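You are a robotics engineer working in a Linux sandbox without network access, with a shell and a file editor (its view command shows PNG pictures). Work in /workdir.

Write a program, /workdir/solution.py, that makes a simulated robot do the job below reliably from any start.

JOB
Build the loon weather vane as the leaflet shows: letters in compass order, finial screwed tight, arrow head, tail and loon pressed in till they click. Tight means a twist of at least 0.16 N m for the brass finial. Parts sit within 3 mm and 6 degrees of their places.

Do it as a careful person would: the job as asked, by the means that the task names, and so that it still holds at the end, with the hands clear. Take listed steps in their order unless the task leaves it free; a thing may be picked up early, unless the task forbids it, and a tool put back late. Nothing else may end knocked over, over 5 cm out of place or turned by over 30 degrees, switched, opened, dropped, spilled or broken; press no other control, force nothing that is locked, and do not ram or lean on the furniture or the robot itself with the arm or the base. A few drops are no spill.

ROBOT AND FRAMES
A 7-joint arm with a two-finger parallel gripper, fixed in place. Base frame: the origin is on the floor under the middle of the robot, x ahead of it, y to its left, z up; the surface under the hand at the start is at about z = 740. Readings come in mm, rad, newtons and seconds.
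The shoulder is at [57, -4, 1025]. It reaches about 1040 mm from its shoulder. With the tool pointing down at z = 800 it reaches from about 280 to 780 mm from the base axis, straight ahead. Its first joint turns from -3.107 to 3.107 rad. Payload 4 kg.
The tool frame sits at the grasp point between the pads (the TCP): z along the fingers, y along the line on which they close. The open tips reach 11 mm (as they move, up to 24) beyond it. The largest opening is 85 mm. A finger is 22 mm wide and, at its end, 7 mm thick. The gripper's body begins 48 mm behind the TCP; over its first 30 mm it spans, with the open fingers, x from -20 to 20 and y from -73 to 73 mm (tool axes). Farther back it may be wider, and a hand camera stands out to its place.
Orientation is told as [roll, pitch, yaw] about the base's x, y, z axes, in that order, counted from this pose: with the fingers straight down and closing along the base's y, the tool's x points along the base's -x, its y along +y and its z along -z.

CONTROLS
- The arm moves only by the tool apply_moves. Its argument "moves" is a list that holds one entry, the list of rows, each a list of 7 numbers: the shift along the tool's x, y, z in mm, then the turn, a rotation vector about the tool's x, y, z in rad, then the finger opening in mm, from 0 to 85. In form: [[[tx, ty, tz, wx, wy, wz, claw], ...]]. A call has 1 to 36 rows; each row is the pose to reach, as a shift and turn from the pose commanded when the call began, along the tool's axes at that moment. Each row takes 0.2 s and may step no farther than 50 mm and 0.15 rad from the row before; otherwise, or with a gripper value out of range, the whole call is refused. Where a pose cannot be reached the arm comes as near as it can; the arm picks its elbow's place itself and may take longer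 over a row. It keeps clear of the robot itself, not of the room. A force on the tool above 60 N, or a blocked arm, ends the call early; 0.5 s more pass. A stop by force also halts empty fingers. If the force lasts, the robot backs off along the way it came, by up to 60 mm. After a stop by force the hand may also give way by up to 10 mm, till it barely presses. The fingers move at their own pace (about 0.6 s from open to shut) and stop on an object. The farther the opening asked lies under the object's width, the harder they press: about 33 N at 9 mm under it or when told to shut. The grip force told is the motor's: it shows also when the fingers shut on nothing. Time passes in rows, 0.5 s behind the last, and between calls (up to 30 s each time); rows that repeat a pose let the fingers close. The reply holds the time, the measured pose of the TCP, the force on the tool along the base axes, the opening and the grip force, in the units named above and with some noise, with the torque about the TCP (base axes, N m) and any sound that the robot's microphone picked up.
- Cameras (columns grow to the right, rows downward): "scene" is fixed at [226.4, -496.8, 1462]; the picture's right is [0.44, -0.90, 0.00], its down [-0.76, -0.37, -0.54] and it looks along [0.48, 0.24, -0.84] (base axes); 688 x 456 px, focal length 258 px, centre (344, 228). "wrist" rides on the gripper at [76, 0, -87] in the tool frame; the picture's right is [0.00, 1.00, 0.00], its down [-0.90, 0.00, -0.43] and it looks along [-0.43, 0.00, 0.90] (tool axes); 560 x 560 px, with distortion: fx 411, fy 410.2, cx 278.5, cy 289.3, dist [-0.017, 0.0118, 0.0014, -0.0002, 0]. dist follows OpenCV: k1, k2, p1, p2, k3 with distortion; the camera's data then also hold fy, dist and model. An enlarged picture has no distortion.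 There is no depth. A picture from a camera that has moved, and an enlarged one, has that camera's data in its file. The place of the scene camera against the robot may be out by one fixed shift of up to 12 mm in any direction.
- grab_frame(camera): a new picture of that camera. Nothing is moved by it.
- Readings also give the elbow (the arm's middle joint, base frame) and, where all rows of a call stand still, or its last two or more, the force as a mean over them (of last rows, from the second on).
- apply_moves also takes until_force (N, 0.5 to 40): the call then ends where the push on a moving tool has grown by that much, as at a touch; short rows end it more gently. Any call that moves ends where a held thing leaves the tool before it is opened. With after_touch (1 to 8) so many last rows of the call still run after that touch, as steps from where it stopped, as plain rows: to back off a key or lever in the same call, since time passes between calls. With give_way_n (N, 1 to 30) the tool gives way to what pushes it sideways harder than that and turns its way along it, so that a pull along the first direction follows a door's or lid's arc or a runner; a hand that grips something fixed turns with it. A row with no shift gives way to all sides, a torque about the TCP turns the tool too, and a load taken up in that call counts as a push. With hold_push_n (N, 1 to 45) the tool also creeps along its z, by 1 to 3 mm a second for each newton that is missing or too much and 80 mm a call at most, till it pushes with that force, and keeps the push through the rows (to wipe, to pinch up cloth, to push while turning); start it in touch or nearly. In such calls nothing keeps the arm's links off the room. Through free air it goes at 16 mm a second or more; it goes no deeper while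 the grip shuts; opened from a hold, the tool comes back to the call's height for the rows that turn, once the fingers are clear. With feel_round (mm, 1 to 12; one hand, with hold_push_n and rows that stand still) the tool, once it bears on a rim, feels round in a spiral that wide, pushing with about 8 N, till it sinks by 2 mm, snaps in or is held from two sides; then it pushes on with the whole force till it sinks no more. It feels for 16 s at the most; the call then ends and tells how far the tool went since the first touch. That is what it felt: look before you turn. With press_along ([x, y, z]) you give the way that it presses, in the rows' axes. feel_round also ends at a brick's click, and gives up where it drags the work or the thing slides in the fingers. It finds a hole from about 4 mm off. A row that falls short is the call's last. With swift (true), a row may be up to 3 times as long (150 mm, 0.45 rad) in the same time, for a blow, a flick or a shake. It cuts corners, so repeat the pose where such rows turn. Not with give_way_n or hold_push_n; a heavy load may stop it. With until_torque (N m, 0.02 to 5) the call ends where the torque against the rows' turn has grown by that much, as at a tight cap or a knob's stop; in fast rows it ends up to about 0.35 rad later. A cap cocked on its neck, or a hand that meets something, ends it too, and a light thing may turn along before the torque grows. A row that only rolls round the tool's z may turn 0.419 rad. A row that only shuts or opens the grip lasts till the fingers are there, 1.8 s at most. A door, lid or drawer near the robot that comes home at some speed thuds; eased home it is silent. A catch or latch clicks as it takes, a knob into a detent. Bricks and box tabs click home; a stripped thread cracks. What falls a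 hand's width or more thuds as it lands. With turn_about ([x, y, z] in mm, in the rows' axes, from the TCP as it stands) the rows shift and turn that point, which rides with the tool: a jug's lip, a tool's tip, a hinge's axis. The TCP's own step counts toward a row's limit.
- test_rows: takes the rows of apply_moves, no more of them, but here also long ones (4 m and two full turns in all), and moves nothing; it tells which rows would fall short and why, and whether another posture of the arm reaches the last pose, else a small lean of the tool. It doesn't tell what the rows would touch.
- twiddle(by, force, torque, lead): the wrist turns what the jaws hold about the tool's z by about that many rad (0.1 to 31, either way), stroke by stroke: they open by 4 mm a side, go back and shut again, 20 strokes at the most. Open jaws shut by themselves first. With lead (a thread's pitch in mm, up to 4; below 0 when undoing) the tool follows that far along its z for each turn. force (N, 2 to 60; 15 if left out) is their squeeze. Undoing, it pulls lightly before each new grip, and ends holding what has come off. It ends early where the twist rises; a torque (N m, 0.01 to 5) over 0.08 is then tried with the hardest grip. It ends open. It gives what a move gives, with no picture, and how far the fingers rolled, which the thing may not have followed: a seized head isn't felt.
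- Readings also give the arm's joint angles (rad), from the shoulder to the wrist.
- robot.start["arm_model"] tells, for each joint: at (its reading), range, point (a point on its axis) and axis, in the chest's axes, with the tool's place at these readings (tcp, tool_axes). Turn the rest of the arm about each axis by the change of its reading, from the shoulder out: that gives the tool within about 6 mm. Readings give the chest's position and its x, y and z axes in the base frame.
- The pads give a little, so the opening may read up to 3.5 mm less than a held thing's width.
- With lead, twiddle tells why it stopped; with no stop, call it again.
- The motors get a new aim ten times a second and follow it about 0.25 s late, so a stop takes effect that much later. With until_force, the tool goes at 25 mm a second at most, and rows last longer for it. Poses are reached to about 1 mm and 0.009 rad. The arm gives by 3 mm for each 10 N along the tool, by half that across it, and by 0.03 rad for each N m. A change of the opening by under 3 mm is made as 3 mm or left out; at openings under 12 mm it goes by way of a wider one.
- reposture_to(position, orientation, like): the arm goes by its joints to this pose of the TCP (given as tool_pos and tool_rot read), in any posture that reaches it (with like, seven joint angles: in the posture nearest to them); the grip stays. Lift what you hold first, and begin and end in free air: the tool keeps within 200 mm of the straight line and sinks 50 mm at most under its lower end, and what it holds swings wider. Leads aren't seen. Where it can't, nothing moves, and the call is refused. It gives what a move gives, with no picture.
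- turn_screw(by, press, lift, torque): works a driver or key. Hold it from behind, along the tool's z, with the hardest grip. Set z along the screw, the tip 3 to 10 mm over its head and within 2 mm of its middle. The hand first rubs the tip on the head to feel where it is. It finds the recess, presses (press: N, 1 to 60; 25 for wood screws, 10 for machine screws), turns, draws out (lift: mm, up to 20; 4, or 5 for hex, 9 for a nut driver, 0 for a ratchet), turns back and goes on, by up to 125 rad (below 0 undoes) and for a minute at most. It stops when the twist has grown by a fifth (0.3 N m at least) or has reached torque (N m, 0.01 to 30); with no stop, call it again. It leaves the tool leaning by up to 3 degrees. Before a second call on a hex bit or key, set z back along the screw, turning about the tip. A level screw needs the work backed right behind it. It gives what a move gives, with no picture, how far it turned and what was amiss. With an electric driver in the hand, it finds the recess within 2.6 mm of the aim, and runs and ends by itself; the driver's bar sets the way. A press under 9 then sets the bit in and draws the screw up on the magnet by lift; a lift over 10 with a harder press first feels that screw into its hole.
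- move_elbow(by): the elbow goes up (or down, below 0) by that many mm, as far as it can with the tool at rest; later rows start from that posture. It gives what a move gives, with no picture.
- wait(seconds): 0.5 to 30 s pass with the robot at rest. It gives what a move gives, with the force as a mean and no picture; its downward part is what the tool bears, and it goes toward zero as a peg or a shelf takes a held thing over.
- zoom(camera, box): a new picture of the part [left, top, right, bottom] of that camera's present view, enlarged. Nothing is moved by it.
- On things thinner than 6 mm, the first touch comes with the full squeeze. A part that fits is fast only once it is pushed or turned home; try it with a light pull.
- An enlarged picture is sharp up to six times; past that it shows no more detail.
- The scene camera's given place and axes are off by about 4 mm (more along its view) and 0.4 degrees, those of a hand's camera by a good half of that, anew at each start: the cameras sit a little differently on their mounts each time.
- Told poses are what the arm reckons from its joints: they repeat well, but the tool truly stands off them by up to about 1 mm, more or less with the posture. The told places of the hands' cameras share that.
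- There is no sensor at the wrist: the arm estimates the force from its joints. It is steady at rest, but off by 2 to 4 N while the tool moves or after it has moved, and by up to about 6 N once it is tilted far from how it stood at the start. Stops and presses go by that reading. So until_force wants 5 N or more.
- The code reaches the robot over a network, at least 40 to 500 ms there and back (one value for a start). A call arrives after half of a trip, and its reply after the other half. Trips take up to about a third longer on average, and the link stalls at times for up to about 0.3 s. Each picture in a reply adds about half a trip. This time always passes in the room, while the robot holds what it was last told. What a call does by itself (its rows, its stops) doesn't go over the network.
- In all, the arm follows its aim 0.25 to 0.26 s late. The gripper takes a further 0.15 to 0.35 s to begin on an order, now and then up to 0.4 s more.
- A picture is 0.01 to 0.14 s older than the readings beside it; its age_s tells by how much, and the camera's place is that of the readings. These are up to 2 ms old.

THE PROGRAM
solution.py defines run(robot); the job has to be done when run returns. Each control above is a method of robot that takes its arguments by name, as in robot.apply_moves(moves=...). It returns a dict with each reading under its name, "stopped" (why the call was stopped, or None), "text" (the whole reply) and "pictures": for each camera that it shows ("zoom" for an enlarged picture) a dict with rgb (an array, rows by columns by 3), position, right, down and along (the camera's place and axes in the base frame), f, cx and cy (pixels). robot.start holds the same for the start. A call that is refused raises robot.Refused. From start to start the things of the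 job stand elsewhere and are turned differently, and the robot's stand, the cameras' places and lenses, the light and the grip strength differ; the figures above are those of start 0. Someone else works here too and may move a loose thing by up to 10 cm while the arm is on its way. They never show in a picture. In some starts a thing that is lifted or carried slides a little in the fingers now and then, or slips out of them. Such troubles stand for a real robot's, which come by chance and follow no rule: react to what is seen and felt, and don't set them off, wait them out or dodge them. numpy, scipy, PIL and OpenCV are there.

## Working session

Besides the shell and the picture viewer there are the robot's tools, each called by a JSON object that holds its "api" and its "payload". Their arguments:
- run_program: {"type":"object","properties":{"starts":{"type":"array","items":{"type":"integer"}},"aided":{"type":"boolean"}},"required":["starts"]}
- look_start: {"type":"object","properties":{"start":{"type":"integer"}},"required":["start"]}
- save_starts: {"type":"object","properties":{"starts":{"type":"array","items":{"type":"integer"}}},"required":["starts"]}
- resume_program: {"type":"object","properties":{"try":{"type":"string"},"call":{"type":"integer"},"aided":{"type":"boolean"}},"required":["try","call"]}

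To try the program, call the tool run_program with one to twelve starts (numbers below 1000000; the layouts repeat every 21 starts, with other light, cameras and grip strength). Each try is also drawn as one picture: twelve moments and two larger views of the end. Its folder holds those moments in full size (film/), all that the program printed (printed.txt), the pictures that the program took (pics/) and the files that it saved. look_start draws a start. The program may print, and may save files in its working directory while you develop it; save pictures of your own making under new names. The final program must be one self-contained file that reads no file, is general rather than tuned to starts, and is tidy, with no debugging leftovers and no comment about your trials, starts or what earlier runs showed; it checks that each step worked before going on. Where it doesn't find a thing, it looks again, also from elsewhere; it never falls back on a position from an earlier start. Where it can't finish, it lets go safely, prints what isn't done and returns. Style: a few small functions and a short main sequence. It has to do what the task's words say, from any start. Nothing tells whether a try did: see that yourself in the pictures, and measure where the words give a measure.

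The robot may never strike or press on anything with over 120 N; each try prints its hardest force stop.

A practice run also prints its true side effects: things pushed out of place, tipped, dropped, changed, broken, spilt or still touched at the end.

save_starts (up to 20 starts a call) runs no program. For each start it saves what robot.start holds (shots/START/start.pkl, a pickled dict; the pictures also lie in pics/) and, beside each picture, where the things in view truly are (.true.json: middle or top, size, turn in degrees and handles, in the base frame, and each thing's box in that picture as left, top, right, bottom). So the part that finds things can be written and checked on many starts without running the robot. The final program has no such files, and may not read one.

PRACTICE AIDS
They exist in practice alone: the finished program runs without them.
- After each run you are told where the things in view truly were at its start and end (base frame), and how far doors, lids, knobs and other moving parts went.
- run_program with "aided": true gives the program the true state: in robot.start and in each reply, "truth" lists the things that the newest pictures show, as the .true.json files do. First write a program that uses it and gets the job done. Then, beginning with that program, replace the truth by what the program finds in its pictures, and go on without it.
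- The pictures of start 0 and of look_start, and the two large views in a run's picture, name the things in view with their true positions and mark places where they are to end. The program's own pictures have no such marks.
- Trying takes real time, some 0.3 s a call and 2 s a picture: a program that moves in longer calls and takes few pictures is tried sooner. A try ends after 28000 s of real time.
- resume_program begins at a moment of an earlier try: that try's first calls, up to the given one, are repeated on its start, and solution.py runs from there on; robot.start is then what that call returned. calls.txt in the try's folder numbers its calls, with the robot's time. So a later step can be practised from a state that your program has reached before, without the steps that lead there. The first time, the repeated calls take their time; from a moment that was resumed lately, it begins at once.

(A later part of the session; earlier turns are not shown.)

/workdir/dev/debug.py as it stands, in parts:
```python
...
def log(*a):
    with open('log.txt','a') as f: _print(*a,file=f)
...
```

```bash
cd /workdir; cat dev/lg.sh; for s in 0 ; do echo "--- $s"; grep -nE "^ *\*|!!!|GAP|=====|SLID|NOT|PICK" runs/022_start$s/log.txt | cut -c1-200; done
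```

```text
#!/bin/bash
# lg.sh run [from-pattern] [to-pattern]  : compact log
f=/workdir/runs/$1/log.txt
if [ -n "$2" ]; then awk -v a="$2" -v b="${3:-ZZZZ}" '$0~a{p=1} p&&$0~b&&!($0~a){exit} p' $f; else cat $f; fi | sed -E 's/ q=\[[^]]*\]//; s/ T=\[[^]]*\]//; s/apply_m //; s/ +/ /g; s/\[ /[/g' | cut -c1-${W:-210}
--- 0
5:===== survey 0
84:===== large ball cpu=63
85:PICK large ball cost=0.77 at=[-7.28  0.   31.16] w=53 lean=52 q=[-0.91  1.05  1.58 -0.52  1.34  2.83]
98:   * in hand large ball [-0.7  -0.03  9.67] tilt=0 yaw=32.0 belief=[-0.38  0.    9.6 ]
105:   * in hand large ball [ 0.23 -0.63  9.9 ] tilt=0 yaw=-141.0 belief=[-0.38  0.    9.6 ]
108:   * in hand large ball [0.02 0.11 9.3 ] tilt=0 yaw=-141.0 belief=[-0.38  0.    9.6 ]
110:   * in hand large ball [ 0.11 -0.35  9.93] tilt=0 yaw=-140.0 belief=[-0.38  0.    9.6 ]
112:   * in hand large ball [ 0.23 -0.4   9.88] tilt=1 yaw=-141.0 belief=[-0.38  0.    9.6 ]
116:   * in hand large ball [ 0.27 -0.33  9.16] tilt=0 yaw=-141.0 belief=[-0.38  0.    9.6 ]
124:  GAP 0.3
128:===== cross cpu=69
129:PICK cross cost=1.36 at=[68.07  0.   27.86] w=10 lean=-7 q=[ 0.23  1.08  0.98 -0.06  1.2  -0.44]
134:   * moved cross [588.0, 171.0, 750.0] 76.0 0 -> [557.0, 125.0, 750.0] 76.0 0
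136:!!! Setback: the cross isn't where it was
138:===== survey 60
203:===== survey -60
251:===== survey 30
311:===== cross cpu=196
312:PICK cross cost=1.36 at=[68.07  0.   27.86] w=10 lean=-7 q=[0.41 0.92 1.37 0.13 0.94 0.83]
323:   * in hand cross [-64.61   0.41  26.19] tilt=0 yaw=75.0 belief=[-65.53  -0.    26.04]
327:   * in hand cross [-64.74  -0.47  25.94] tilt=0 yaw=83.0 belief=[-65.53  -0.    26.04]
330:   * in hand cross [-65.13  -0.22  25.78] tilt=0 yaw=83.0 belief=[-65.53  -0.    26.04]
332:   * in hand cross [-65.04  -0.33  25.77] tilt=0 yaw=83.0 belief=[-65.53  -0.    26.04]
334:   * in hand cross [-64.62   0.22  25.32] tilt=0 yaw=83.0 belief=[-65.53  -0.    26.04]
338:   * in hand cross [-64.92  -0.09  26.07] tilt=0 yaw=83.0 belief=[-65.53  -0.    26.04]
342:  SLID d=[-0.39  0.04  0.62] w=[ 0.   -0.59  0.02] belief=[-66.06   0.02  25.99]
343:  GAP -0.6
347:===== W cpu=203
348:PICK W cost=0.65 at=[-1.16  0.   36.89] w=8 lean=7 q=[ 0.48  0.55  2.08  0.22  0.57 -2.18]
358:   * in hand W [-1.67  0.02 19.24] tilt=0 yaw=-87.0 belief=[-1.54 -0.   19.72]
363:   * in hand W [-1.88  0.32 19.82] tilt=0 yaw=83.0 belief=[-1.54 -0.   19.72]
366:   * in hand W [-1.97  0.33 19.71] tilt=0 yaw=83.0 belief=[-1.54 -0.   19.72]
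368:   * in hand W [-2.17  0.4  19.78] tilt=0 yaw=83.0 belief=[-1.54 -0.   19.72]
370:   * in hand W [-1.6   0.18 19.86] tilt=0 yaw=83.0 belief=[-1.54 -0.   19.72]
374:   * in hand W [-1.28  0.18 19.7 ] tilt=0 yaw=83.0 belief=[-1.54 -0.   19.72]
377:   * moved cross [612.0, -186.0, 841.0] 83.0 1 -> [612.0, -187.0, 842.0] 82.0 4
379:  GAP -6.4
381:   * moved W [599.0, -284.0, 862.0] 82.0 0 -> [599.0, -285.0, 862.0] 82.0 3
384:===== S cpu=208
385:PICK S cost=0.87 at=[-0.   -0.   39.47] w=8 lean=0 q=[-0.02  0.5   2.18 -0.    0.46  1.65]
396:   * in hand S [-0.17  0.29 23.5 ] tilt=0 yaw=-87.0 belief=[ 0.06 -0.   23.7 ]
400:   * in hand S [ 0.49  0.02 23.5 ] tilt=0 yaw=172.0 belief=[ 0.06 -0.   23.7 ]
403:   * in hand S [-0.05  0.5  23.4 ] tilt=0 yaw=172.0 belief=[ 0.06 -0.   23.7 ]
405:   * in hand S [ 0.36  0.54 23.6 ] tilt=0 yaw=172.0 belief=[ 0.06 -0.   23.7 ]
407:   * in hand S [-0.39  0.24 23.6 ] tilt=0 yaw=172.0 belief=[ 0.06 -0.   23.7 ]
411:   * in hand S [ 0.36  0.07 23.6 ] tilt=1 yaw=172.0 belief=[ 0.06 -0.   23.7 ]
413:   * moved W [599.0, -285.0, 862.0] 82.0 3 -> [601.0, -285.0, 864.0] 82.0 4
415:  GAP -6.6
417:   * moved S [710.0, -200.0, 862.0] 172.0 0 -> [711.0, -201.0, 861.0] 172.0 4
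420:===== E cpu=212
421:PICK E cost=0.92 at=[ 0.    0.   34.97] w=8 lean=0 q=[ 0.55  0.57  2.04  0.    0.53 -2.07]
432:   * in hand E [-0.94 -0.33 18.6 ] tilt=0 yaw=-86.0 belief=[-0.21 -0.   18.8 ]
436:   * in hand E [-0.    0.35 18.9 ] tilt=0 yaw=82.0 belief=[-0.21 -0.   18.8 ]
439:   * in hand E [-0.48  0.52 18.8 ] tilt=0 yaw=82.0 belief=[-0.21 -0.   18.8 ]
441:   * in hand E [-0.52  0.22 19.2 ] tilt=0 yaw=82.0 belief=[-0.21 -0.   18.8 ]
443:   * in hand E [-0.2   0.38 18.5 ] tilt=0 yaw=82.0 belief=[-0.21 -0.   18.8 ]
447:   * in hand E [-0.54  0.12 19.  ] tilt=0 yaw=82.0 belief=[-0.21 -0.   18.8 ]
450:   * moved S [711.0, -201.0, 861.0] 172.0 4 -> [710.0, -198.0, 867.0] 172.0 3
451:   * moved W [601.0, -285.0, 864.0] 82.0 4 -> [599.0, -281.0, 873.0] 82.0 3
453:  GAP -5.7
455:   * moved cross [612.0, -187.0, 842.0] 82.0 4 -> [612.0, -186.0, 841.0] 82.0 0
456:   * moved E [626.0, -89.0, 862.0] 82.0 0 -> [626.0, -89.0, 866.0] 82.0 0
457:   * moved S [710.0, -198.0, 867.0] 172.0 3 -> [710.0, -200.0, 866.0] 172.0 0
458:   * moved W [599.0, -281.0, 873.0] 82.0 3 -> [599.0, -284.0, 867.0] 82.0 0
461:===== N cpu=217
462:!!! Setback: the N lies where no grasp leads on
464:===== survey -60
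504:===== survey 30
540:===== survey -30
574:===== N cpu=338
575:!!! Setback: can't find the N
582:===== survey 30
618:===== survey -30
656:===== survey 0
692:===== N cpu=461
693:!!! Setback: can't find the N
700:===== survey -30
736:===== survey 0
770:===== survey 60
801:===== N cpu=642
802:!!! Setback: can't find the N
804:!!! Not done: N, small ball, sleeve, shaft, ring, finial, head, tail, loon
```

View /workdir/runs/022_start0/film.png

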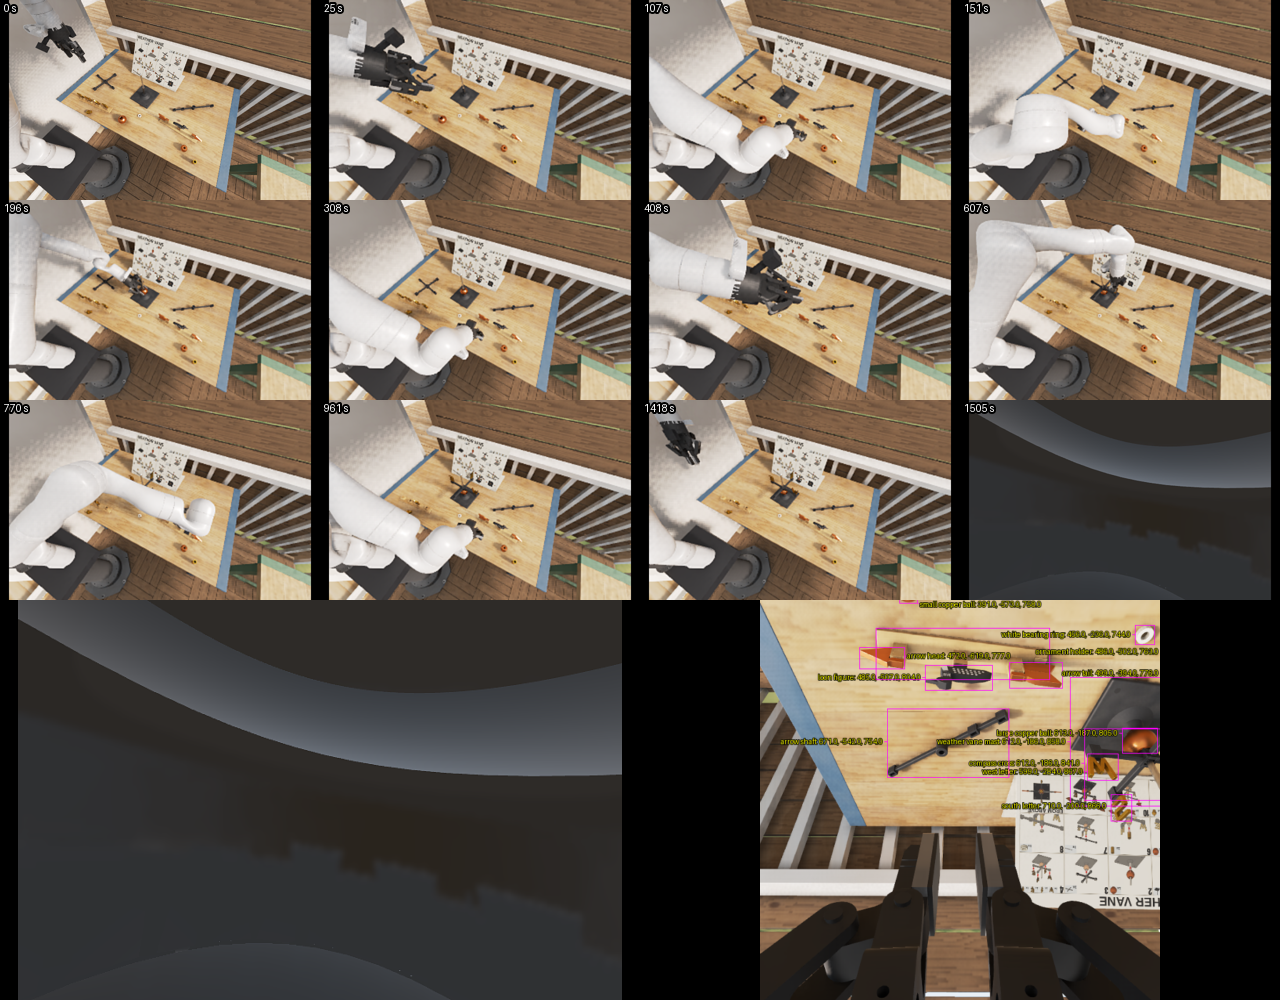

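```bash
cd /workdir; W=260 dev/lg.sh 022_start0 | sed -n '5,83p;134,310p' | grep -vE "^#" | cut -c1-330 | grep -vE "match (mast|leaflet|large|small|sleeve|shaft|tail|head|loon|finial|ring)" | head -120
```

```text
===== survey 0
 match cross [(0.52, [587.0, 171.0, 750.0], 77)]
 match W [(0.3, [400.0, -11.0, 781.0], -88), (0.3, [400.0, -11.0, 781.0], 92), (0.29, [388.0, 201.0, 781.0], -88)]
 match S [(0.46, [401.0, -8.0, 781.0], 93), (0.45, [400.0, -8.0, 781.0], -85), (0.4, [389.0, 203.0, 781.0], 94)]
 match E [(0.44, [401.0, -7.0, 781.0], -87), (0.44, [400.0, -8.0, 780.0], 95), (0.41, [389.0, 202.0, 781.0], -86)]
 match N [(0.42, [400.0, -8.0, 781.0], 95), (0.42, [400.0, -7.0, 780.0], -85), (0.39, [389.0, 201.0, 780.0], -87)]
 fit002 N q=0.38 d=[-0.06 0.33 0. ] w=[0. -0. 0.63] at=[400.2 -7.8 780.5] yaw=93.2 true=[397.0, 62.0, 780.0] -87.0 0
 fit003 N q=0.38 d=[0.19 -0.35 -0. ] w=[0. -0. 2.34] at=[400.18 -7.93 780.5 ] yaw=-85.1 true=[397.0, 62.0, 780.0] -87.0 0
 fit004 E q=0.65 d=[-0.09 0.37 0. ] w=[0. -0. 0.76] at=[400.15 -7.83 780.5 ] yaw=93.3 true=[390.0, 202.0, 780.0] -87.0 0
 fit005 E q=0.63 d=[0.03 -0.34 0. ] w=[-0. 0. 0.57] at=[400.18 -7.77 780.5 ] yaw=-86.9 true=[390.0, 202.0, 780.0] -87.0 0
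 fit006 S q=0.53 d=[-0.05 0.38 0. ] w=[0. -0. 0.32] at=[400.15 -7.79 780.5 ] yaw=92.9 true=[401.0, -8.0, 780.0] -87.0 0
 fit007 S q=0.72 d=[0.02 -0.35 0. ] w=[-0. 0. 0.88] at=[400.18 -7.76 780.5 ] yaw=-86.5 true=[401.0, -8.0, 780.0] -87.0 0
 fit008 W q=0.17 d=[0.8 -6.13 0. ] w=[-0. -0. -2.66] at=[406.62 -6.65 780.85] yaw=89.9 true=[394.0, 132.0, 781.0] -87.0 0
 fit009 W q=0.22 d=[0.57 -0.35 -0. ] w=[0. -0. 4.39] at=[400.2 -8.31 780.85] yaw=-83.0 true=[394.0, 132.0, 781.0] -87.0 0
 fit010 N q=0.67 d=[0.24 0.51 0. ] w=[-0. 0. 0.48] at=[397.13 62.09 780.5 ] yaw=-86.2 true=[397.0, 62.0, 780.0] -87.0 0
 fit011 N q=0.52 d=[-0.25 -0.45 -0. ] w=[0. -0. 0.17] at=[397.07 62.08 780.5 ] yaw=93.5 true=[397.0, 62.0, 780.0] -87.0 0
 fit012 E q=0.46 d=[-0. 0.12 0. ] w=[-0. 0. -2.98] at=[396.73 62.32 780.5 ] yaw=-89.7 true=[390.0, 202.0, 780.0] -87.0 0
 fit013 E q=0.45 d=[-0.18 -0.49 -0. ] w=[0. -0. -1.39] at=[397.1 62.16 780.5 ] yaw=91.9 true=[390.0, 202.0, 780.0] -87.0 0
 fit014 S q=0.37 d=[0.26 0.35 0. ] w=[0. 0. -0.03] at=[396.97 62.07 780.5 ] yaw=-86.7 true=[401.0, -8.0, 780.0] -87.0 0
 fit015 S q=0.39 d=[-0.01 -0.18 0. ] w=[-0. 0. -2.9] at=[396.78 62.3 780.5 ] yaw=90.4 true=[401.0, -8.0, 780.0] -87.0 0
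 fit016 W q=0.27 d=[-0.62 0.29 0. ] w=[0. 0. -4.02] at=[396.86 62.94 780.85] yaw=-90.7 true=[394.0, 132.0, 781.0] -87.0 0
 fit017 W q=0.26 d=[-0.08 -0.4 -0. ] w=[0. -0. -1.81] at=[397.01 62.25 780.85] yaw=91.5 true=[394.0, 132.0, 781.0] -87.0 0
 fit018 N q=0.23 d=[-0.41 -0.2 -0. ] w=[0. -0. 4.29] at=[392.41 131.48 780.5 ] yaw=96.7 true=[397.0, 62.0, 780.0] -87.0 0
 fit019 N q=0.26 d=[1.82 0.24 0. ] w=[0. -0. 0.82] at=[392.51 130.07 780.5 ] yaw=-86.8 true=[397.0, 62.0, 780.0] -87.0 0
 fit020 E q=0.24 d=[0.51 -1.71 0. ] w=[0. 0. -3.38] at=[393.88 132.46 780.5 ] yaw=89.0 true=[390.0, 202.0, 780.0] -87.0 0
 fit021 E q=0.25 d=[1.81 1.77 0. ] w=[-0. 0. -4.27] at=[394.03 130.15 780.5 ] yaw=-91.9 true=[390.0, 202.0, 780.0] -87.0 0
 fit022 S q=0.27 d=[-2.39 -1.9 0. ] w=[0. 0. -3.41] at=[394.19 129.57 780.5 ] yaw=89.0 true=[401.0, -8.0, 780.0] -87.0 0
 fit023 S q=0.25 d=[-0.77 7.5 0. ] w=[0. -0. 0.73] at=[399.65 132.96 780.5 ] yaw=-86.9 true=[401.0, -8.0, 780.0] -87.0 0
 fit024 W q=0.63 d=[0.21 -0.44 -0. ] w=[0. -0. 0.74] at=[392.62 132.1 780.85] yaw=93.1 true=[394.0, 132.0, 781.0] -87.0 0
 fit025 W q=0.64 d=[-0.2 0.47 -0. ] w=[-0. -0. 0.99] at=[392.65 132.1 780.85] yaw=-86.6 true=[394.0, 132.0, 781.0] -87.0 0
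 fit026 N q=0.44 d=[0.13 0.08 0. ] w=[-0. 0. -1.66] at=[388.93 201.89 780.5 ] yaw=-87.6 true=[397.0, 62.0, 780.0] -87.0 0
 fit027 N q=0.44 d=[-0.15 -0.08 0. ] w=[0. -0. -1.42] at=[388.93 201.87 780.5 ] yaw=92.6 true=[397.0, 62.0, 780.0] -87.0 0
 fit028 E q=0.72 d=[0.16 0.16 0. ] w=[-0. 0. -1.2] at=[389.01 201.87 780.5 ] yaw=-87.2 true=[390.0, 202.0, 780.0] -87.0 0
 fit029 E q=0.61 d=[-0.23 -0.17 0. ] w=[0. 0. -1.33] at=[389.02 201.8 780.5 ] yaw=92.7 true=[390.0, 202.0, 780.0] -87.0 0
 fit030 S q=0.56 d=[0.12 0.15 0. ] w=[-0. 0. -1.07] at=[389. 201.9 780.5] yaw=-87.0 true=[401.0, -8.0, 780.0] -87.0 0
 fit031 S q=0.58 d=[-0.13 -0.14 0. ] w=[0. -0. -1.74] at=[388.99 201.9 780.5 ] yaw=92.3 true=[401.0, -8.0, 780.0] -87.0 0
 fit032 W q=0.18 d=[-0. 6.84 0. ] w=[0. 0. -2.77] at=[395.66 202.5 780.85] yaw=-88.7 true=[394.0, 132.0, 781.0] -87.0 0
 fit033 W q=0.23 d=[-0.51 0.97 -0. ] w=[0. -0. 2.95] at=[387.91 201.44 780.85] yaw=97.0 true=[394.0, 132.0, 781.0] -87.0 0
 fit034 shaft q=0.73 d=[-0.88 0.21 -0. ] w=[-0. -0. 0.13] at=[671.1 -542.55 754. ] yaw=123.2 true=[671.0, -542.0, 754.0] 123.0 0
 fit035 shaft q=0.64 d=[0.97 -1.07 -0. ] w=[0. 0. -0.01] at=[670.43 -543.1 754. ] yaw=-56.9 true=[671.0, -542.0, 754.0] 123.0 0
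 fit036 finial q=0.68 d=[0.21 0.07 0. ] w=[-0. 0. -2.46] at=[320.21 88.01 753.7 ] yaw=-148.3 true=[321.0, 89.0, 754.0] 122.0 91
 fit037 finial q=0.33 d=[-0.14 -3.64 -0. ] w=[0. -0. -2.64] at=[322.27 85.09 753.7 ] yaw=31.5 true=[321.0, 89.0, 754.0] 122.0 91
 fit038 tail q=0.78 d=[0.88 0.73 -0. ] w=[-0. 0. 0.53] at=[499.14 -394.09 776. ] yaw=-96.0 true=[499.0, -394.0, 776.0] -97.0 0
 fit039 tail q=0.29 d=[8.3 -0.49 -0. ] w=[-0. 0. -3.01] at=[499.95 -384.94 776. ] yaw=80.4 true=[499.0, -394.0, 776.0] -97.0 0
 fit040 loon q=0.62 d=[-0.34 0.09 0. ] w=[-0. 0. 0.46] at=[485.09 -506.95 804.5 ] yaw=-95.9 true=[485.0, -507.0, 804.0] -97.0 0
 fit041 loon q=0.29 d=[1.06 -0.74 -0. ] w=[-0. 0. 0.01] at=[485.81 -506.29 804.5 ] yaw=83.7 true=[485.0, -507.0, 804.0] -97.0 0
 fit042 head q=0.72 d=[2.42 -0.15 -0. ] w=[-0. 0. -3.42] at=[471.46 -618.49 777.38] yaw=-98.9 true=[472.0, -619.0, 777.0] -97.0 2
 fit043 head q=0.12 d=[-3.63 4.21 -0. ] w=[-0. 0. 1.19] at=[467.31 -619.31 777.38] yaw=85.7 true=[472.0, -619.0, 777.0] -97.0 2
{'mast': [612.0, -186.3, 858.5], 'leaflet': [858.7, -173.0, 873.1], 'large ball': [377.4, -157.0, 765.5], 'cross': [586.8, 171.2, 750.0], 'small ball': [390.9, -572.4, 757.5], 'sleeve': [349.2, -643.9, 760.5], 'ring': [455.4, -236.2, 744.5], 'S': [400.2, -7.8,
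 * moved cross [588.0, 171.0, 750.0] 76.0 0 -> [557.0, 125.0, 750.0] 76.0 0
 fit054 cross q=0.10 d=[-0.84 0.89 -0. ] w=[-0. -0. 10.9] at=[587.05 172.25 750. ] yaw=-2.6 true=[557.0, 125.0, 750.0] 76.0 0
!!! Setback: the cross isn't where it was
===== survey 60
 match cross [(0.5, [556.0, 124.0, 750.0], 76)]
 match W [(0.28, [399.0, -12.0, 781.0], 94), (0.27, [388.0, 202.0, 781.0], -88), (0.27, [388.0, 202.0, 781.0], 92)]
 match S [(0.37, [401.0, -8.0, 781.0], -86), (0.36, [389.0, 202.0, 781.0], -87), (0.35, [401.0, -8.0, 781.0], 94)]
 match E [(0.41, [400.0, -8.0, 781.0], -87), (0.37, [400.0, -8.0, 781.0], 92), (0.37, [389.0, 202.0, 781.0], 93)]
 match N [(0.39, [399.0, -8.0, 780.0], -87), (0.38, [388.0, 201.0, 780.0], -87), (0.37, [399.0, -8.0, 781.0], 93)]
 match S [(0.11, [334.0, 86.0, 780.0], -79), (0.11, [395.0, 62.0, 781.0], -83), (0.1, [333.0, 89.0, 780.0], 99)]
 match S [(0.11, [395.0, 62.0, 781.0], -83), (0.0, [394.0, 72.0, 780.0], 91)]
 fit055 N q=0.40 d=[-0.47 0.69 -0. ] w=[-0. -0. 0.75] at=[400.9 -7.67 780.5 ] yaw=-85.9 true=[397.0, 62.0, 780.0] -87.0 0
 fit056 N q=0.39 d=[0.55 -0.71 -0. ] w=[0. -0. -0.11] at=[400.91 -7.58 780.5 ] yaw=93.3 true=[397.0, 62.0, 780.0] -87.0 0
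 fit057 E q=0.62 d=[-0.62 0.76 -0. ] w=[-0. 0. 0.04] at=[400.96 -7.51 780.5 ] yaw=-86.6 true=[390.0, 202.0, 780.0] -87.0 0
 fit058 E q=0.64 d=[0.53 -0.74 -0. ] w=[0. -0. 0.02] at=[400.94 -7.6 780.5 ] yaw=93.4 true=[390.0, 202.0, 780.0] -87.0 0
 fit059 W q=0.20 d=[1.17 0.06 -0. ] w=[0. 0. -0.58] at=[400.36 -9.34 780.85] yaw=-87.2 true=[394.0, 132.0, 781.0] -87.0 0
 fit060 W q=0.22 d=[0.18 -0.66 -0. ] w=[0. -0. 0.66] at=[400.88 -7.96 780.85] yaw=94.0 true=[394.0, 132.0, 781.0] -87.0 0
 fit061 N q=0.28 d=[-0.49 -0.69 0. ] w=[-0. 0. -0.83] at=[392.38 131.56 780.5 ] yaw=-87.2 true=[397.0, 62.0, 780.0] -87.0 0
 fit062 N q=0.25 d=[3.1 0.71 0. ] w=[0. -0. -0.16] at=[392.2 134.16 780.5 ] yaw=93.5 true=[397.0, 62.0, 780.0] -87.0 0
 fit063 E q=0.28 d=[-0.26 0.43 0. ] w=[-0. 0. -3.56] at=[393.51 131.4 780.5 ] yaw=-89.9 true=[390.0, 202.0, 780.0] -87.0 0
 fit064 E q=0.27 d=[0.67 -0.39 0. ] w=[0. -0. -3.45] at=[393.45 131.8 780.5 ] yaw=90.2 true=[390.0, 202.0, 780.0] -87.0 0
 fit065 W q=0.64 d=[-0.56 -0.6 0. ] w=[-0. -0. -0.66] at=[392.47 131.64 780.85] yaw=-87.0 true=[394.0, 132.0, 781.0] -87.0 0
 fit066 W q=0.63 d=[0.59 0.6 0. ] w=[0. 0. -0.36] at=[392.46 131.66 780.85] yaw=93.3 true=[394.0, 132.0, 781.0] -87.0 0
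 fit067 N q=0.45 d=[-0.69 0.89 -0. ] w=[-0. 0. 0.61] at=[389.08 202. 780.5 ] yaw=-86.9 true=[397.0, 62.0, 780.0] -87.0 0
 fit068 N q=0.46 d=[0.74 -0.94 -0. ] w=[0. -0. -0.16] at=[389.13 202.06 780.5 ] yaw=92.4 true=[397.0, 62.0, 780.0] -87.0 0
 fit069 E q=0.74 d=[-0.71 1. 0. ] w=[-0. 0. 0.09] at=[389.19 202.04 780.5 ] yaw=-87.4 true=[390.0, 202.0, 780.0] -87.0 0
 fit070 E q=0.63 d=[0.64 -0.97 0. ] w=[0. 0. 0.58] at=[389.16 201.96 780.5 ] yaw=93.1 true=[390.0, 202.0, 780.0] -87.0 0
 fit071 W q=0.23 d=[-0.14 0.83 -0. ] w=[0. 0. 1.93] at=[389.04 201.45 780.85] yaw=-85.5 true=[394.0, 132.0, 781.0] -87.0 0
 fit072 W q=0.24 d=[0.46 7.68 0. ] w=[0. 0. 2.88] at=[380.53 201.4 780.85] yaw=95.4 true=[394.0, 132.0, 781.0] -87.0 0
 fit073 shaft q=0.74 d=[-0.96 0.19 -0. ] w=[-0. -0. -0.27] at=[670.44 -542.52 754. ] yaw=122.8 true=[671.0, -542.0, 754.0] 123.0 0
 fit074 shaft q=0.64 d=[0.97 0.28 -0. ] w=[0. 0. 0.03] at=[670.85 -542.27 754. ] yaw=-56.8 true=[671.0, -542.0, 754.0] 123.0 0
 fit075 finial q=0.68 d=[-0.46 -0.56 0. ] w=[-0. 0. -1.31] at=[320.56 88.04 753.7 ] yaw=-148.4 true=[321.0, 89.0, 754.0] 122.0 91
 fit076 finial q=0.36 d=[0.63 -2.99 0. ] w=[-0. 0. -1.82] at=[322.63 85.16 753.7 ] yaw=31.1 true=[321.0, 89.0, 754.0] 122.0 91
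 fit077 tail q=0.78 d=[0.26 1.17 -0. ] w=[-0. 0. 1.16] at=[499. -393.74 776. ] yaw=-95.8 true=[499.0, -394.0, 776.0] -97.0 0
 fit078 tail q=0.26 d=[3.16 -0.55 -0. ] w=[0. 0. -2.4] at=[498.8 -390.28 776. ] yaw=80.6 true=[499.0, -394.0, 776.0] -97.0 0
 fit079 loon q=0.61 d=[0.13 1.97 -0. ] w=[-0. 0. -0.36] at=[486.11 -507.32 804.5 ] yaw=-96.8 true=[485.0, -507.0, 804.0] -97.0 0
 fit080 loon q=0.30 d=[1.6 -1.97 -0. ] w=[-0. -0. -0.26] at=[486.3 -505.6 804.5] yaw=83.3 true=[485.0, -507.0, 804.0] -97.0 0
 fit081 head q=0.17 d=[-5.19 -2.58 -0. ] w=[-0. -0. 3.35] at=[476.13 -595.78 777.38] yaw=77.9 true=[472.0, -619.0, 777.0] -97.0 2
 fit082 head q=0.15 d=[6.16 6.08 0. ] w=[-0. -0. -4.38] at=[479.25 -597.64 777.38] yaw=-109.9 true=[472.0, -619.0, 777.0] -97.0 2
{'mast': [612.2, -186.2, 858.0], 'leaflet': [858.7, -173.0, 873.1], 'large ball': [612.2, -186.5, 805.4], 'small ball': [389.7, -572.0, 757.5], 'cross': [555.9, 124.4, 750.0], 'sleeve': [348.1, -643.0, 760.5], 'ring': [455.0, -236.5, 744.5], 'E': [389.2, 202.0
===== survey -60
 match cross [(0.44, [556.0, 125.0, 750.0], 76)]
 match W [(0.25, [392.0, 132.0, 781.0], -88), (0.24, [392.0, 132.0, 781.0], 93), (0.12, [333.0, 83.0, 781.0], -71)]
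 match S [(0.21, [334.0, 92.0, 781.0], 128), (0.21, [334.0, 92.0, 781.0], -51)]
 match E [(0.22, [334.0, 92.0, 781.0], -51), (0.22, [330.0, 90.0, 781.0], 116)]
 match N [(0.21, [331.0, 90.0, 781.0], -61), (0.17, [335.0, 87.0, 781.0], 119), (0.11, [352.0, -628.0, 781.0], -79)]
 match S []
 match E []
 match N []
 match S []
 match E []
 match N []
 fit083 W q=0.65 d=[-0.12 0.81 -0. ] w=[-0. 0. 0.67] at=[392.67 132.07 780.85] yaw=-86.9 true=[394.0, 132.0, 781.0] -87.0 0
 fit084 W q=0.65 d=[0.13 -0.8 -0. ] w=[0. -0. 0.61] at=[392.66 132.09 780.85] yaw=93.1 true=[394.0, 132.0, 781.0] -87.0 0
 fit085 shaft q=0.72 d=[-1.17 0.47 -0. ] w=[-0. -0. -0.01] at=[670.94 -542.08 754. ] yaw=123.2 true=[671.0, -542.0, 754.0] 123.0 0
 fit086 shaft q=0.63 d=[1.17 -0.5 -0. ] w=[0. 0. 0.02] at=[670.92 -542.1 754. ] yaw=-56.8 true=[671.0, -542.0, 754.0] 123.0 0
 fit087 finial q=0.68 d=[-0.68 0.67 -0. ] w=[-0. 0. -0.96] at=[320.51 88. 753.7 ] yaw=-148.2 true=[321.0, 89.0, 754.0] 122.0 91
 fit088 finial q=0.36 d=[0.81 -4.21 -0. ] w=[0. 0. -1.5] at=[322.53 85.1 753.7 ] yaw=31.2 true=[321.0, 89.0, 754.0] 122.0 91
 fit089 tail q=0.79 d=[0.67 0.98 -0. ] w=[-0. 0. 0.77] at=[499.34 -393.75 776. ] yaw=-95.7 true=[499.0, -394.0, 776.0] -97.0 0
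 fit090 tail q=0.28 d=[8.48 -0.71 -0. ] w=[-0. 0. -3.3] at=[500.1 -384.63 776. ] yaw=80.2 true=[499.0, -394.0, 776.0] -97.0 0
 fit091 loon q=0.60 d=[0.68 1. -0. ] w=[-0. 0. -0.07] at=[485.63 -507.24 804.5 ] yaw=-96.8 true=[485.0, -507.0, 804.0] -97.0 0
 fit092 loon q=0.29 d=[0.88 -0.88 -0. ] w=[-0. 0. 0.04] at=[485.7 -505.67 804.5 ] yaw=83.3 true=[485.0, -507.0, 804.0] -97.0 0
 fit093 head q=0.20 d=[-1.42 9.48 -0. ] w=[0. -0. 1.85] at=[481.88 -599.56 777.38] yaw=-97.9 true=[472.0, -619.0, 777.0] -97.0 2
 fit094 head q=0.23 d=[5.45 -1.02 0. ] w=[0. -0. 5.33] at=[474.23 -594.16 777.38] yaw=85.6 true=[472.0, -619.0, 777.0] -97.0 2
{'mast': [612.2, -186.2, 858.0], 'leaflet': [858.7, -173.0, 873.1], 'large ball': [612.2, -186.5, 805.4], 'small ball': [390.3, -572.0, 757.5], 'cross': [555.6, 124.8, 750.0], 'ring': [455.0, -236.1, 744.5], 'sleeve': [348.9, -642.8, 760.5], 'W': [392.7, 132.1
===== survey 30
 match cross [(0.49, [557.0, 125.0, 750.0], 76)]
 match W [(0.39, [389.0, 208.0, 781.0], 92), (0.39, [389.0, 208.0, 781.0], -88), (0.3, [399.0, -14.0, 781.0], 91)]
 match S [(0.54, [389.0, 201.0, 780.0], 93), (0.53, [389.0, 202.0, 780.0], -87), (0.45, [400.0, -7.0, 780.0], -87)]
 match E [(0.54, [389.0, 201.0, 780.0], -88), (0.53, [389.0, 201.0, 780.0], 93), (0.44, [400.0, -7.0, 781.0], 93)]
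 match N [(0.5, [389.0, 202.0, 780.0], -87), (0.5, [389.0, 202.0, 781.0], 93), (0.39, [399.0, -7.0, 780.0], -87)]
```

```bash
cd /workdir; cat > dev/ev.sh <<'E'
#!/bin/bash
# ev.sh run : events only
grep -nE "^ *\* moved|!!!|GAP|=====|SLID|NOT|PICK|heard" /workdir/runs/$1/log.txt | sed -E 's/ q=\[[^]]*\]//; s/ T=\[[^]]*\]//; s/ +/ /g; s/\[ /[/g; s/\.0([], ])/\1/g' | cut -c1-${W:-150}
E
chmod +x dev/ev.sh; dev/ev.sh 022_start1 | awk -F: '$1>380' | head -90
```

```text
399: GAP -0.1
403:===== shaft cpu=104
404:PICK shaft cost=0.48 at=[-29. 0. 26.47] w=8 lean=0
436: GAP -0.3
440:===== ring cpu=114
441:PICK ring cost=1.20 at=[0. 0. 25.28] w=22 lean=0
471: GAP -0.3
475:===== finial cpu=120
476:PICK finial cost=1.13 at=[-12.51 0. 28.34] w=27 lean=60
493: SLID d=[-0.69 0. -0.44] w=[0. -0.11 0. ] belief=[1. 0. 13.45]
500: GAP -2.1
503:PICK finial cost=0.58 at=[0. 0. 27.51] w=27 lean=0
514:#382 t=697 apply_m n=22 p=[502.6 -281. 925.7] F=[0.5 -1.2 0.1] g=0.0/19.8 stopped in row 5: the held thing left the tool; the commanded pose is no
516:!!! Setback: the finial slipped out of the fingers
518:===== survey 60
543:===== survey -60
572:===== finial cpu=151
573:PICK finial cost=2.07 at=[-12.51 0. 28.34] w=27 lean=60
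595: GAP -1.6
598:PICK finial cost=0.59 at=[0. 0. 27.51] w=27 lean=0
625: SLID d=[0.16 -0.01 1.48] w=[0.01 -0.25 0. ] belief=[0.48 -0.01 6.58]
631: GAP 6.8
639:===== head cpu=160
640:PICK head cost=1.31 at=[0. 0. 25.49] w=10 lean=0
653: SLID d=[-0.29 0.01 1.34] w=[-0.01 -1.88 0.01] belief=[21.21 0.01 35.8 ]
669: * moved shaft [600, 230, 941] -79 0 -> [600, 229, 942] -79 2
670: * moved ring [600, 230, 960] -97 0 -> [601, 229, 960] -98 2
672: GAP -4.9
673:#556 t=1136 apply_m n=13 {'until_force': 12} p=[627.2 97.8 967.9] F=[-1.1 1.1 2.4] g=10.0/35.6 stopped in row 9: the force on the tool changed by 
679:===== tail cpu=168
680:PICK tail cost=1.53 at=[7.41 -0. 24.03] w=10 lean=22
692:!!! Setback: missed the tail
694:===== survey -60
713:===== tail cpu=185
714:PICK tail cost=1.50 at=[5.01 -0. 24.84] w=10 lean=15
724:!!! Setback: missed the tail
726:===== survey 30
744:===== tail cpu=204
745:PICK tail cost=1.50 at=[5.01 -0. 24.84] w=10 lean=15
755:!!! Setback: missed the tail
757:!!! Not done: tail, loon
```

```bash
cd /workdir; W=300 dev/lg.sh 022_start1 | sed -n '503,517p;625,638p;679,692p' | cut -c1-420; sed -n '632,636p' runs/022_start1/log.txt | cut -c150-600
```

```text
PICK finial cost=0.58 at=[0. 0. 27.51] w=27 lean=0
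#373 t=682 n=2 p=[479.3 -321.1 787.2] F=[-1.7 -0.3 -1.1] g=41.2/0.1 
#374 t=686 n=18 p=[502.2 -279.6 842.7] F=[-1. 0. 0.] g=41.2/0.1 
 fit139 finial q=0.72 d=[-0.31 -0.45 0. ] w=[-0. 0. -0.] at=[502.19 -280.45 763. ] yaw=60.0 true=[502.0, -281.0, 763.0] -124.0 0
#376 t=688 n=4 p=[502.4 -280.4 802.5] F=[0.1 -1. -0.9] g=41.2/0.1 
 fit140 finial q=0.65 d=[-0.09 -0.37 -0. ] w=[-0. 0. 0.] at=[502.1 -280.82 763. ] yaw=60.0 true=[502.0, -281.0, 763.0] -124.0 0
#378 t=691 n=10 {'until_force': 10} p=[502.5 -281.3 767.1] F=[0.3 -1.3 1.6] g=41.2/0.0 
#379 t=693 n=2 p=[502.5 -281.3 767.1] F=[0.4 -1.4 1.6] g=27.6/36.1 
 fit141 finial q=0.74 d=[-1.04 -0.01 1.84] w=[0. -0.73 0. ] at=[502.13 -281.91 761.16] yaw=60.0 true=[502.0, -281.0, 763.0] -124.0 0
#381 t=695 n=6 p=[502.4 -280.9 802.1] F=[0.4 -2.1 -2.4] g=27.6/35.1 
 * in hand finial [-0.3 -0.3 4.1] tilt=0 yaw=-124.0 belief=[0.2 0. 4.1]
#382 t=697 n=22 p=[502.6 -281. 925.7] F=[0.5 -1.2 0.1] g=0.0/19.8 stopped in row 5: the held thing left the tool; the commanded pose is now the measured one {'heard': 'thud', 'stopped in row 5': 'the held thing left the tool; the commanded pose is now the measured one'}
 * in hand finial [-22.16 -66.4 170.3 ] tilt=84 yaw=-119.0 belief=[0.2 0. 4.1]
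!!! Setback: the finial slipped out of the fingers
#383 t=700 n=10 p=[502.1 -280.8 1160.3] F=[0.5 -1.2 -0.4] g=0.0/20.2 
 SLID d=[0.16 -0.01 1.48] w=[0.01 -0.25 0. ] belief=[0.48 -0.01 6.58]
#523 t=908 n=4 p=[599.4 229.6 1011.2] F=[-0.8 -0.4 -1.1] g=27.6/36.0 
 * in hand finial [0.67 0.1 7.2 ] tilt=0 yaw=-131.0 belief=[0.48 -0.01 6.58]
#524 t=910 n=11 {'until_force': 8} p=[599.7 229.3 1001.8] F=[-0.5 -0.2 0.5] g=27.6/35.9 stopped in row 6: the force on the tool changed by as much as was asked; the commanded pose now lies on the row's line, as far along as the tool got {'stopped in row 6': "the force on the tool changed by as much 
#525 t=911 wait n=0 {'seconds': 0.6} p=[599.8 229.4 1001.9] F=[-0.7 -0.7 0.1] g=27.6/35.6 
 fit169 finial q=0.82 d=[0.02 -0.01 0.07] w=[0.01 0.15 0. ] at=[600.14 229.73 995.25] yaw=41.4 true=[600.0, 230.0, 995.0] -131.0 0
 GAP 6.8
#527 t=976 twiddle n=0 {'by': 25, 'force': 25, 'torque': 0.24, 'lead': 1.0} p=[599.8 229.3 999.8] F=[0. -3.2 0.4] g=41.2/0.0 {'fingers rolled': 15.708, 'strokes': 6}
 * in hand finial [0.04 -0.38 7.8 ] tilt=0 yaw=49.0 belief=[0.48 -0.01 6.58]
#528 t=1037 twiddle n=0 {'by': 25, 'force': 25, 'torque': 0.24, 'lead': 1.0} p=[600.5 230.2 998.3] F=[-0.9 -2.2 -0.1] g=41.2/0.0 {'fingers rolled': 12.741, 'strokes': 5}
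#529 t=1090 twiddle n=0 {'by': 25, 'force': 25, 'torque': 0.24, 'lead': 1.0} p=[600.2 229.7 998. ] F=[0.7 -1.8 -1.2] g=41.2/0.1 the twist at the wrist rose to the torque asked for {'fingers rolled': 8.762, 'strokes': 5}
#530 t=1092 n=2 p=[600.2 229.6 998. ] F=[0.6 -2.1 -1.3] g=50.1/0.0 
#531 t=1094 n=6 p=[599.8 230.2 1038.1] F=[0. -1.2 -2. ] g=50.1/0.1 
 fit170 finial q=0.74 d=[0.03 0.75 -0.95] w=[-0.08 -0.05 -0. ] at=[600.1 230.36 987.53] yaw=41.2 true=[600.0, 229.0, 989.0] -126.0 0
===== tail cpu=168
PICK tail cost=1.53 at=[7.41 -0. 24.03] w=10 lean=22
#561 t=1144 n=2 p=[626.4 97.8 1007.3] F=[-0.3 -1.2 -2.5] g=24.1/0.1 
#562 t=1152 n=34 p=[592. -12.5 879.7] F=[-1.3 -1.5 -0.2] g=24.1/0.1 
#563 t=1154 move_el n=0 {'by': 200} p=[591.9 -12.3 879.8] F=[-1.6 -1.3 0.1] g=24.1/0.1 {'out of reach, approached as far as the arm can': 'row 1'}
#564 t=1155 wait n=0 {'seconds': 0.5} p=[592. -12.6 879.8] F=[-1.5 -1.4 0.2] g=24.1/0.1 
 fit180 tail q=0.87 d=[-1.42 0.65 -0. ] w=[0. -0. -0.45] at=[586.26 52.09 776. ] yaw=-86.3 true=[586.0, 52.0, 776.0] -87.0 0
#566 t=1157 n=4 p=[589.1 3.3 842.3] F=[-0.8 -2.2 -0.4] g=24.1/0.0 
 fit181 tail q=0.86 d=[-0.27 -0.07 -0. ] w=[0. -0. -0.] at=[585.99 52.02 776. ] yaw=-86.3 true=[586.0, 52.0, 776.0] -87.0 0
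#568 t=1160 n=10 {'until_force': 10} p=[588.7 16.6 810. ] F=[-2. -0.8 0.4] g=24.1/0.0 
#569 t=1162 n=2 p=[588.7 16.6 810.1] F=[-2.1 -0.7 0.6] g=14.8/35.7 
#570 t=1163 n=2 p=[588.7 16.6 810.1] F=[-2.1 -0.6 0.5] g=24.4/0.0 
#571 t=1166 n=9 p=[589.9 -12.6 879.6] F=[-1.4 -1.6 -1.2] g=24.4/0.0 
!!! Setback: missed the tail
[ 0.59  0.73  0.45  0.98 -0.3   1.49 -2.65]   {'fingers rolled': 15.708, 'strokes': 6}

0 q=[ 0.64  0.73  0.54  1.   -0.35  1.48 -2.8 ]   {'fingers rolled': 12.741, 'strokes': 5}
1 q=[ 0.52  0.71  0.27  0.99 -0.16  1.46 -1.61] the twist at the wrist rose to the torque asked for  {'fingers rolled': 8.762, 'strokes': 5}
```

```bash
cd /workdir; dev/ev.sh 022_start9 | grep -vE "GAP -?[0-2]\.|PICK|moved (cross|[NESW]) " | head -50; echo; dev/ev.sh 022_start10 | grep -vE "GAP -?[0-2]\.|moved (cross|[NESW]) " | tail -n +12 | head -50
```

```text
5:===== survey 0
91:===== large ball cpu=59
111: SLID d=[-1.38 0.02 -0.69] w=[0. 3.63 -0.11] belief=[-1.67 0.02 8.65]
123: SLID d=[-1.96 0. -0.39] w=[-0.08 1.86 -0.08] belief=[-3.74 0.01 8.32]
137:===== cross cpu=64
177:===== W cpu=74
207: GAP -6.2
212:===== S cpu=78
227: SLID d=[-0.15 0.01 8.07] w=[0. 3.32 -0. ] belief=[-0.07 0.01 27.08]
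246: SLID d=[0.35 -0.02 -0.39] w=[0. -1.09 -0. ] belief=[-0.01 -0.01 26.68]
247: GAP -6.0
252:===== E cpu=82
288: GAP -6.0
296:===== N cpu=87
331: GAP -6.2
340:===== small ball cpu=91
379:===== sleeve cpu=99
389: SLID d=[0.62 0.12 -0.15] w=[0.02 0.1 0.01] belief=[-1.58 0.12 11.38]
405: SLID d=[1.01 -0.02 0.45] w=[-0. -0.02 -0. ] belief=[-0.57 0.1 11.83]
416:===== shaft cpu=111
433: SLID d=[0.1 0. 1.25] w=[-0. -1.18 -0.01] belief=[29.06 -0. 14.14]
454:===== ring cpu=119
488:===== finial cpu=124
503: SLID d=[-0.28 0.03 -0.52] w=[0. -0.2 0. ] belief=[2.08 0.03 12.86]
529: SLID d=[0.14 -0. 4.14] w=[0.01 -0.11 0. ] belief=[0.39 -0. 8.34]
546: GAP 6.7
554:===== head cpu=132
584: * moved ring [643, -234, 960] 92 0 -> [642, -234, 960] 92 2
586: GAP -4.0
587:#435 t=1025 apply_m n=13 {'until_force': 12} p=[538.1 -319.1 967.5] F=[-0.2 -1.5 2.7] g=10.1/41.2 stopped in row 9: the force on the tool changed 
593:===== tail cpu=137
606: * moved tail [446, -286, 776] -138 0 -> [446, -286, 777] -138 2
609: * moved loon [361, -363, 804] -138 0 -> [361, -361, 804] -140 0
611: * moved ornament holder [366, -359, 763] -138 0 -> [365, -357, 763] -138 0
629: * moved head [520, -333, 933] -141 2 -> [519, -333, 946] -141 2
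631: GAP -3.8
633: * moved head [519, -333, 946] -141 2 -> [518, -331, 946] -142 2
638: * moved shaft [643, -234, 941] -141 1 -> [643, -234, 942] -143 3
639: * moved head [518, -331, 946] -142 2 -> [517, -329, 948] -143 3
642: * moved ring [642, -234, 960] 92 2 -> [643, -233, 960] 89 4
643: * moved head [517, -329, 948] -143 3 -> [516, -327, 950] -144 4
646: * moved shaft [643, -234, 942] -143 3 -> [643, -234, 942] -145 3
647: * moved head [516, -327, 950] -144 4 -> [513, -324, 947] -145 3
652: * moved shaft [643, -234, 942] -145 3 -> [643, -234, 942] -145 1
653: * moved ring [643, -233, 960] 89 4 -> [643, -234, 960] 88 1
654: * moved head [513, -324, 947] -145 3 -> [514, -325, 938] -145 1
657: * moved head [514, -325, 938] -145 1 -> [514, -325, 945] -145 2
659:===== loon cpu=143
689:#504 t=1164 apply_m n=13 {'until_force': 8} p=[581.7 -277.4 979.5] F=[-0.5 -1.5 3.2] g=12.1/41.7 stopped in row 12: the force on the tool changed 
690: * moved head [514, -325, 945] -145 2 -> [515, -326, 937] -144 1

266: GAP -6.3
271:===== S cpu=80
272:PICK S cost=0.36 at=[-0. -0. 34.97] w=8 lean=0
303: GAP -6.5
308:===== E cpu=85
309:PICK E cost=1.33 at=[4.36 -0. 38.6 ] w=8 lean=22
322: SLID d=[1.58 -0.01 -1.39] w=[-0. 1.55 -0. ] belief=[-2.81 -0.01 20.48]
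326: SLID d=[-1.3 -0. 0.77] w=[0. -1.57 -0. ] belief=[-4.35 -0.01 21.17]
341: GAP -5.9
349:===== N cpu=88
350:PICK N cost=0.47 at=[0. 0. 34.97] w=8 lean=0
364: SLID d=[-0.08 -0.01 4.95] w=[0. -2.02 -0.01] belief=[0.2 -0.01 23.76]
384: GAP -7.0
393:===== small ball cpu=92
394:PICK small ball cost=0.99 at=[-6.77 0. 29.32] w=37 lean=30
397: * moved small ball [447, -198, 758] -3 0 -> [516, -138, 758] -15 0
401:!!! Setback: the small ball isn't where it was
403:===== survey 60
443:===== small ball cpu=118
444:PICK small ball cost=1.03 at=[-6.77 0. 29.32] w=37 lean=30
453: SLID d=[-0.13 0.06 -0.69] w=[-0.1 0.13 0.12] belief=[-0.77 0.06 13.08]
458: * moved tail [512, -224, 776] -135 0 -> [515, -228, 776] -145 0
459:!!! Setback: the small ball slipped out of the fingers
461: * moved small ball [562, -181, 758] 48 91 -> [562, -182, 758] 54 89
467:===== survey -60
501:===== small ball cpu=142
502:!!! Setback: the small ball lies where no grasp leads on
504:===== survey 30
539:===== survey -30
580:!!! Setback: the arm stopped on its way
584:===== survey -30
634:===== survey 0
673:!!! Setback: the arm stopped on its way
677:===== survey 0
719:===== survey 60
756:===== survey -60
800:===== small ball cpu=342
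801:!!! Setback: the small ball lies where no grasp leads on
803:===== survey 60
844:===== survey -60
890:===== survey 30
936:===== small ball cpu=464
937:!!! Setback: the small ball lies where no grasp leads on
939:===== survey -60
985:===== survey 30
1025:!!! Setback: the arm stopped on its way
1029:===== survey 30
1074:===== survey -30
1117:!!! Setback: the arm stopped on its way
1121:===== survey -30
```

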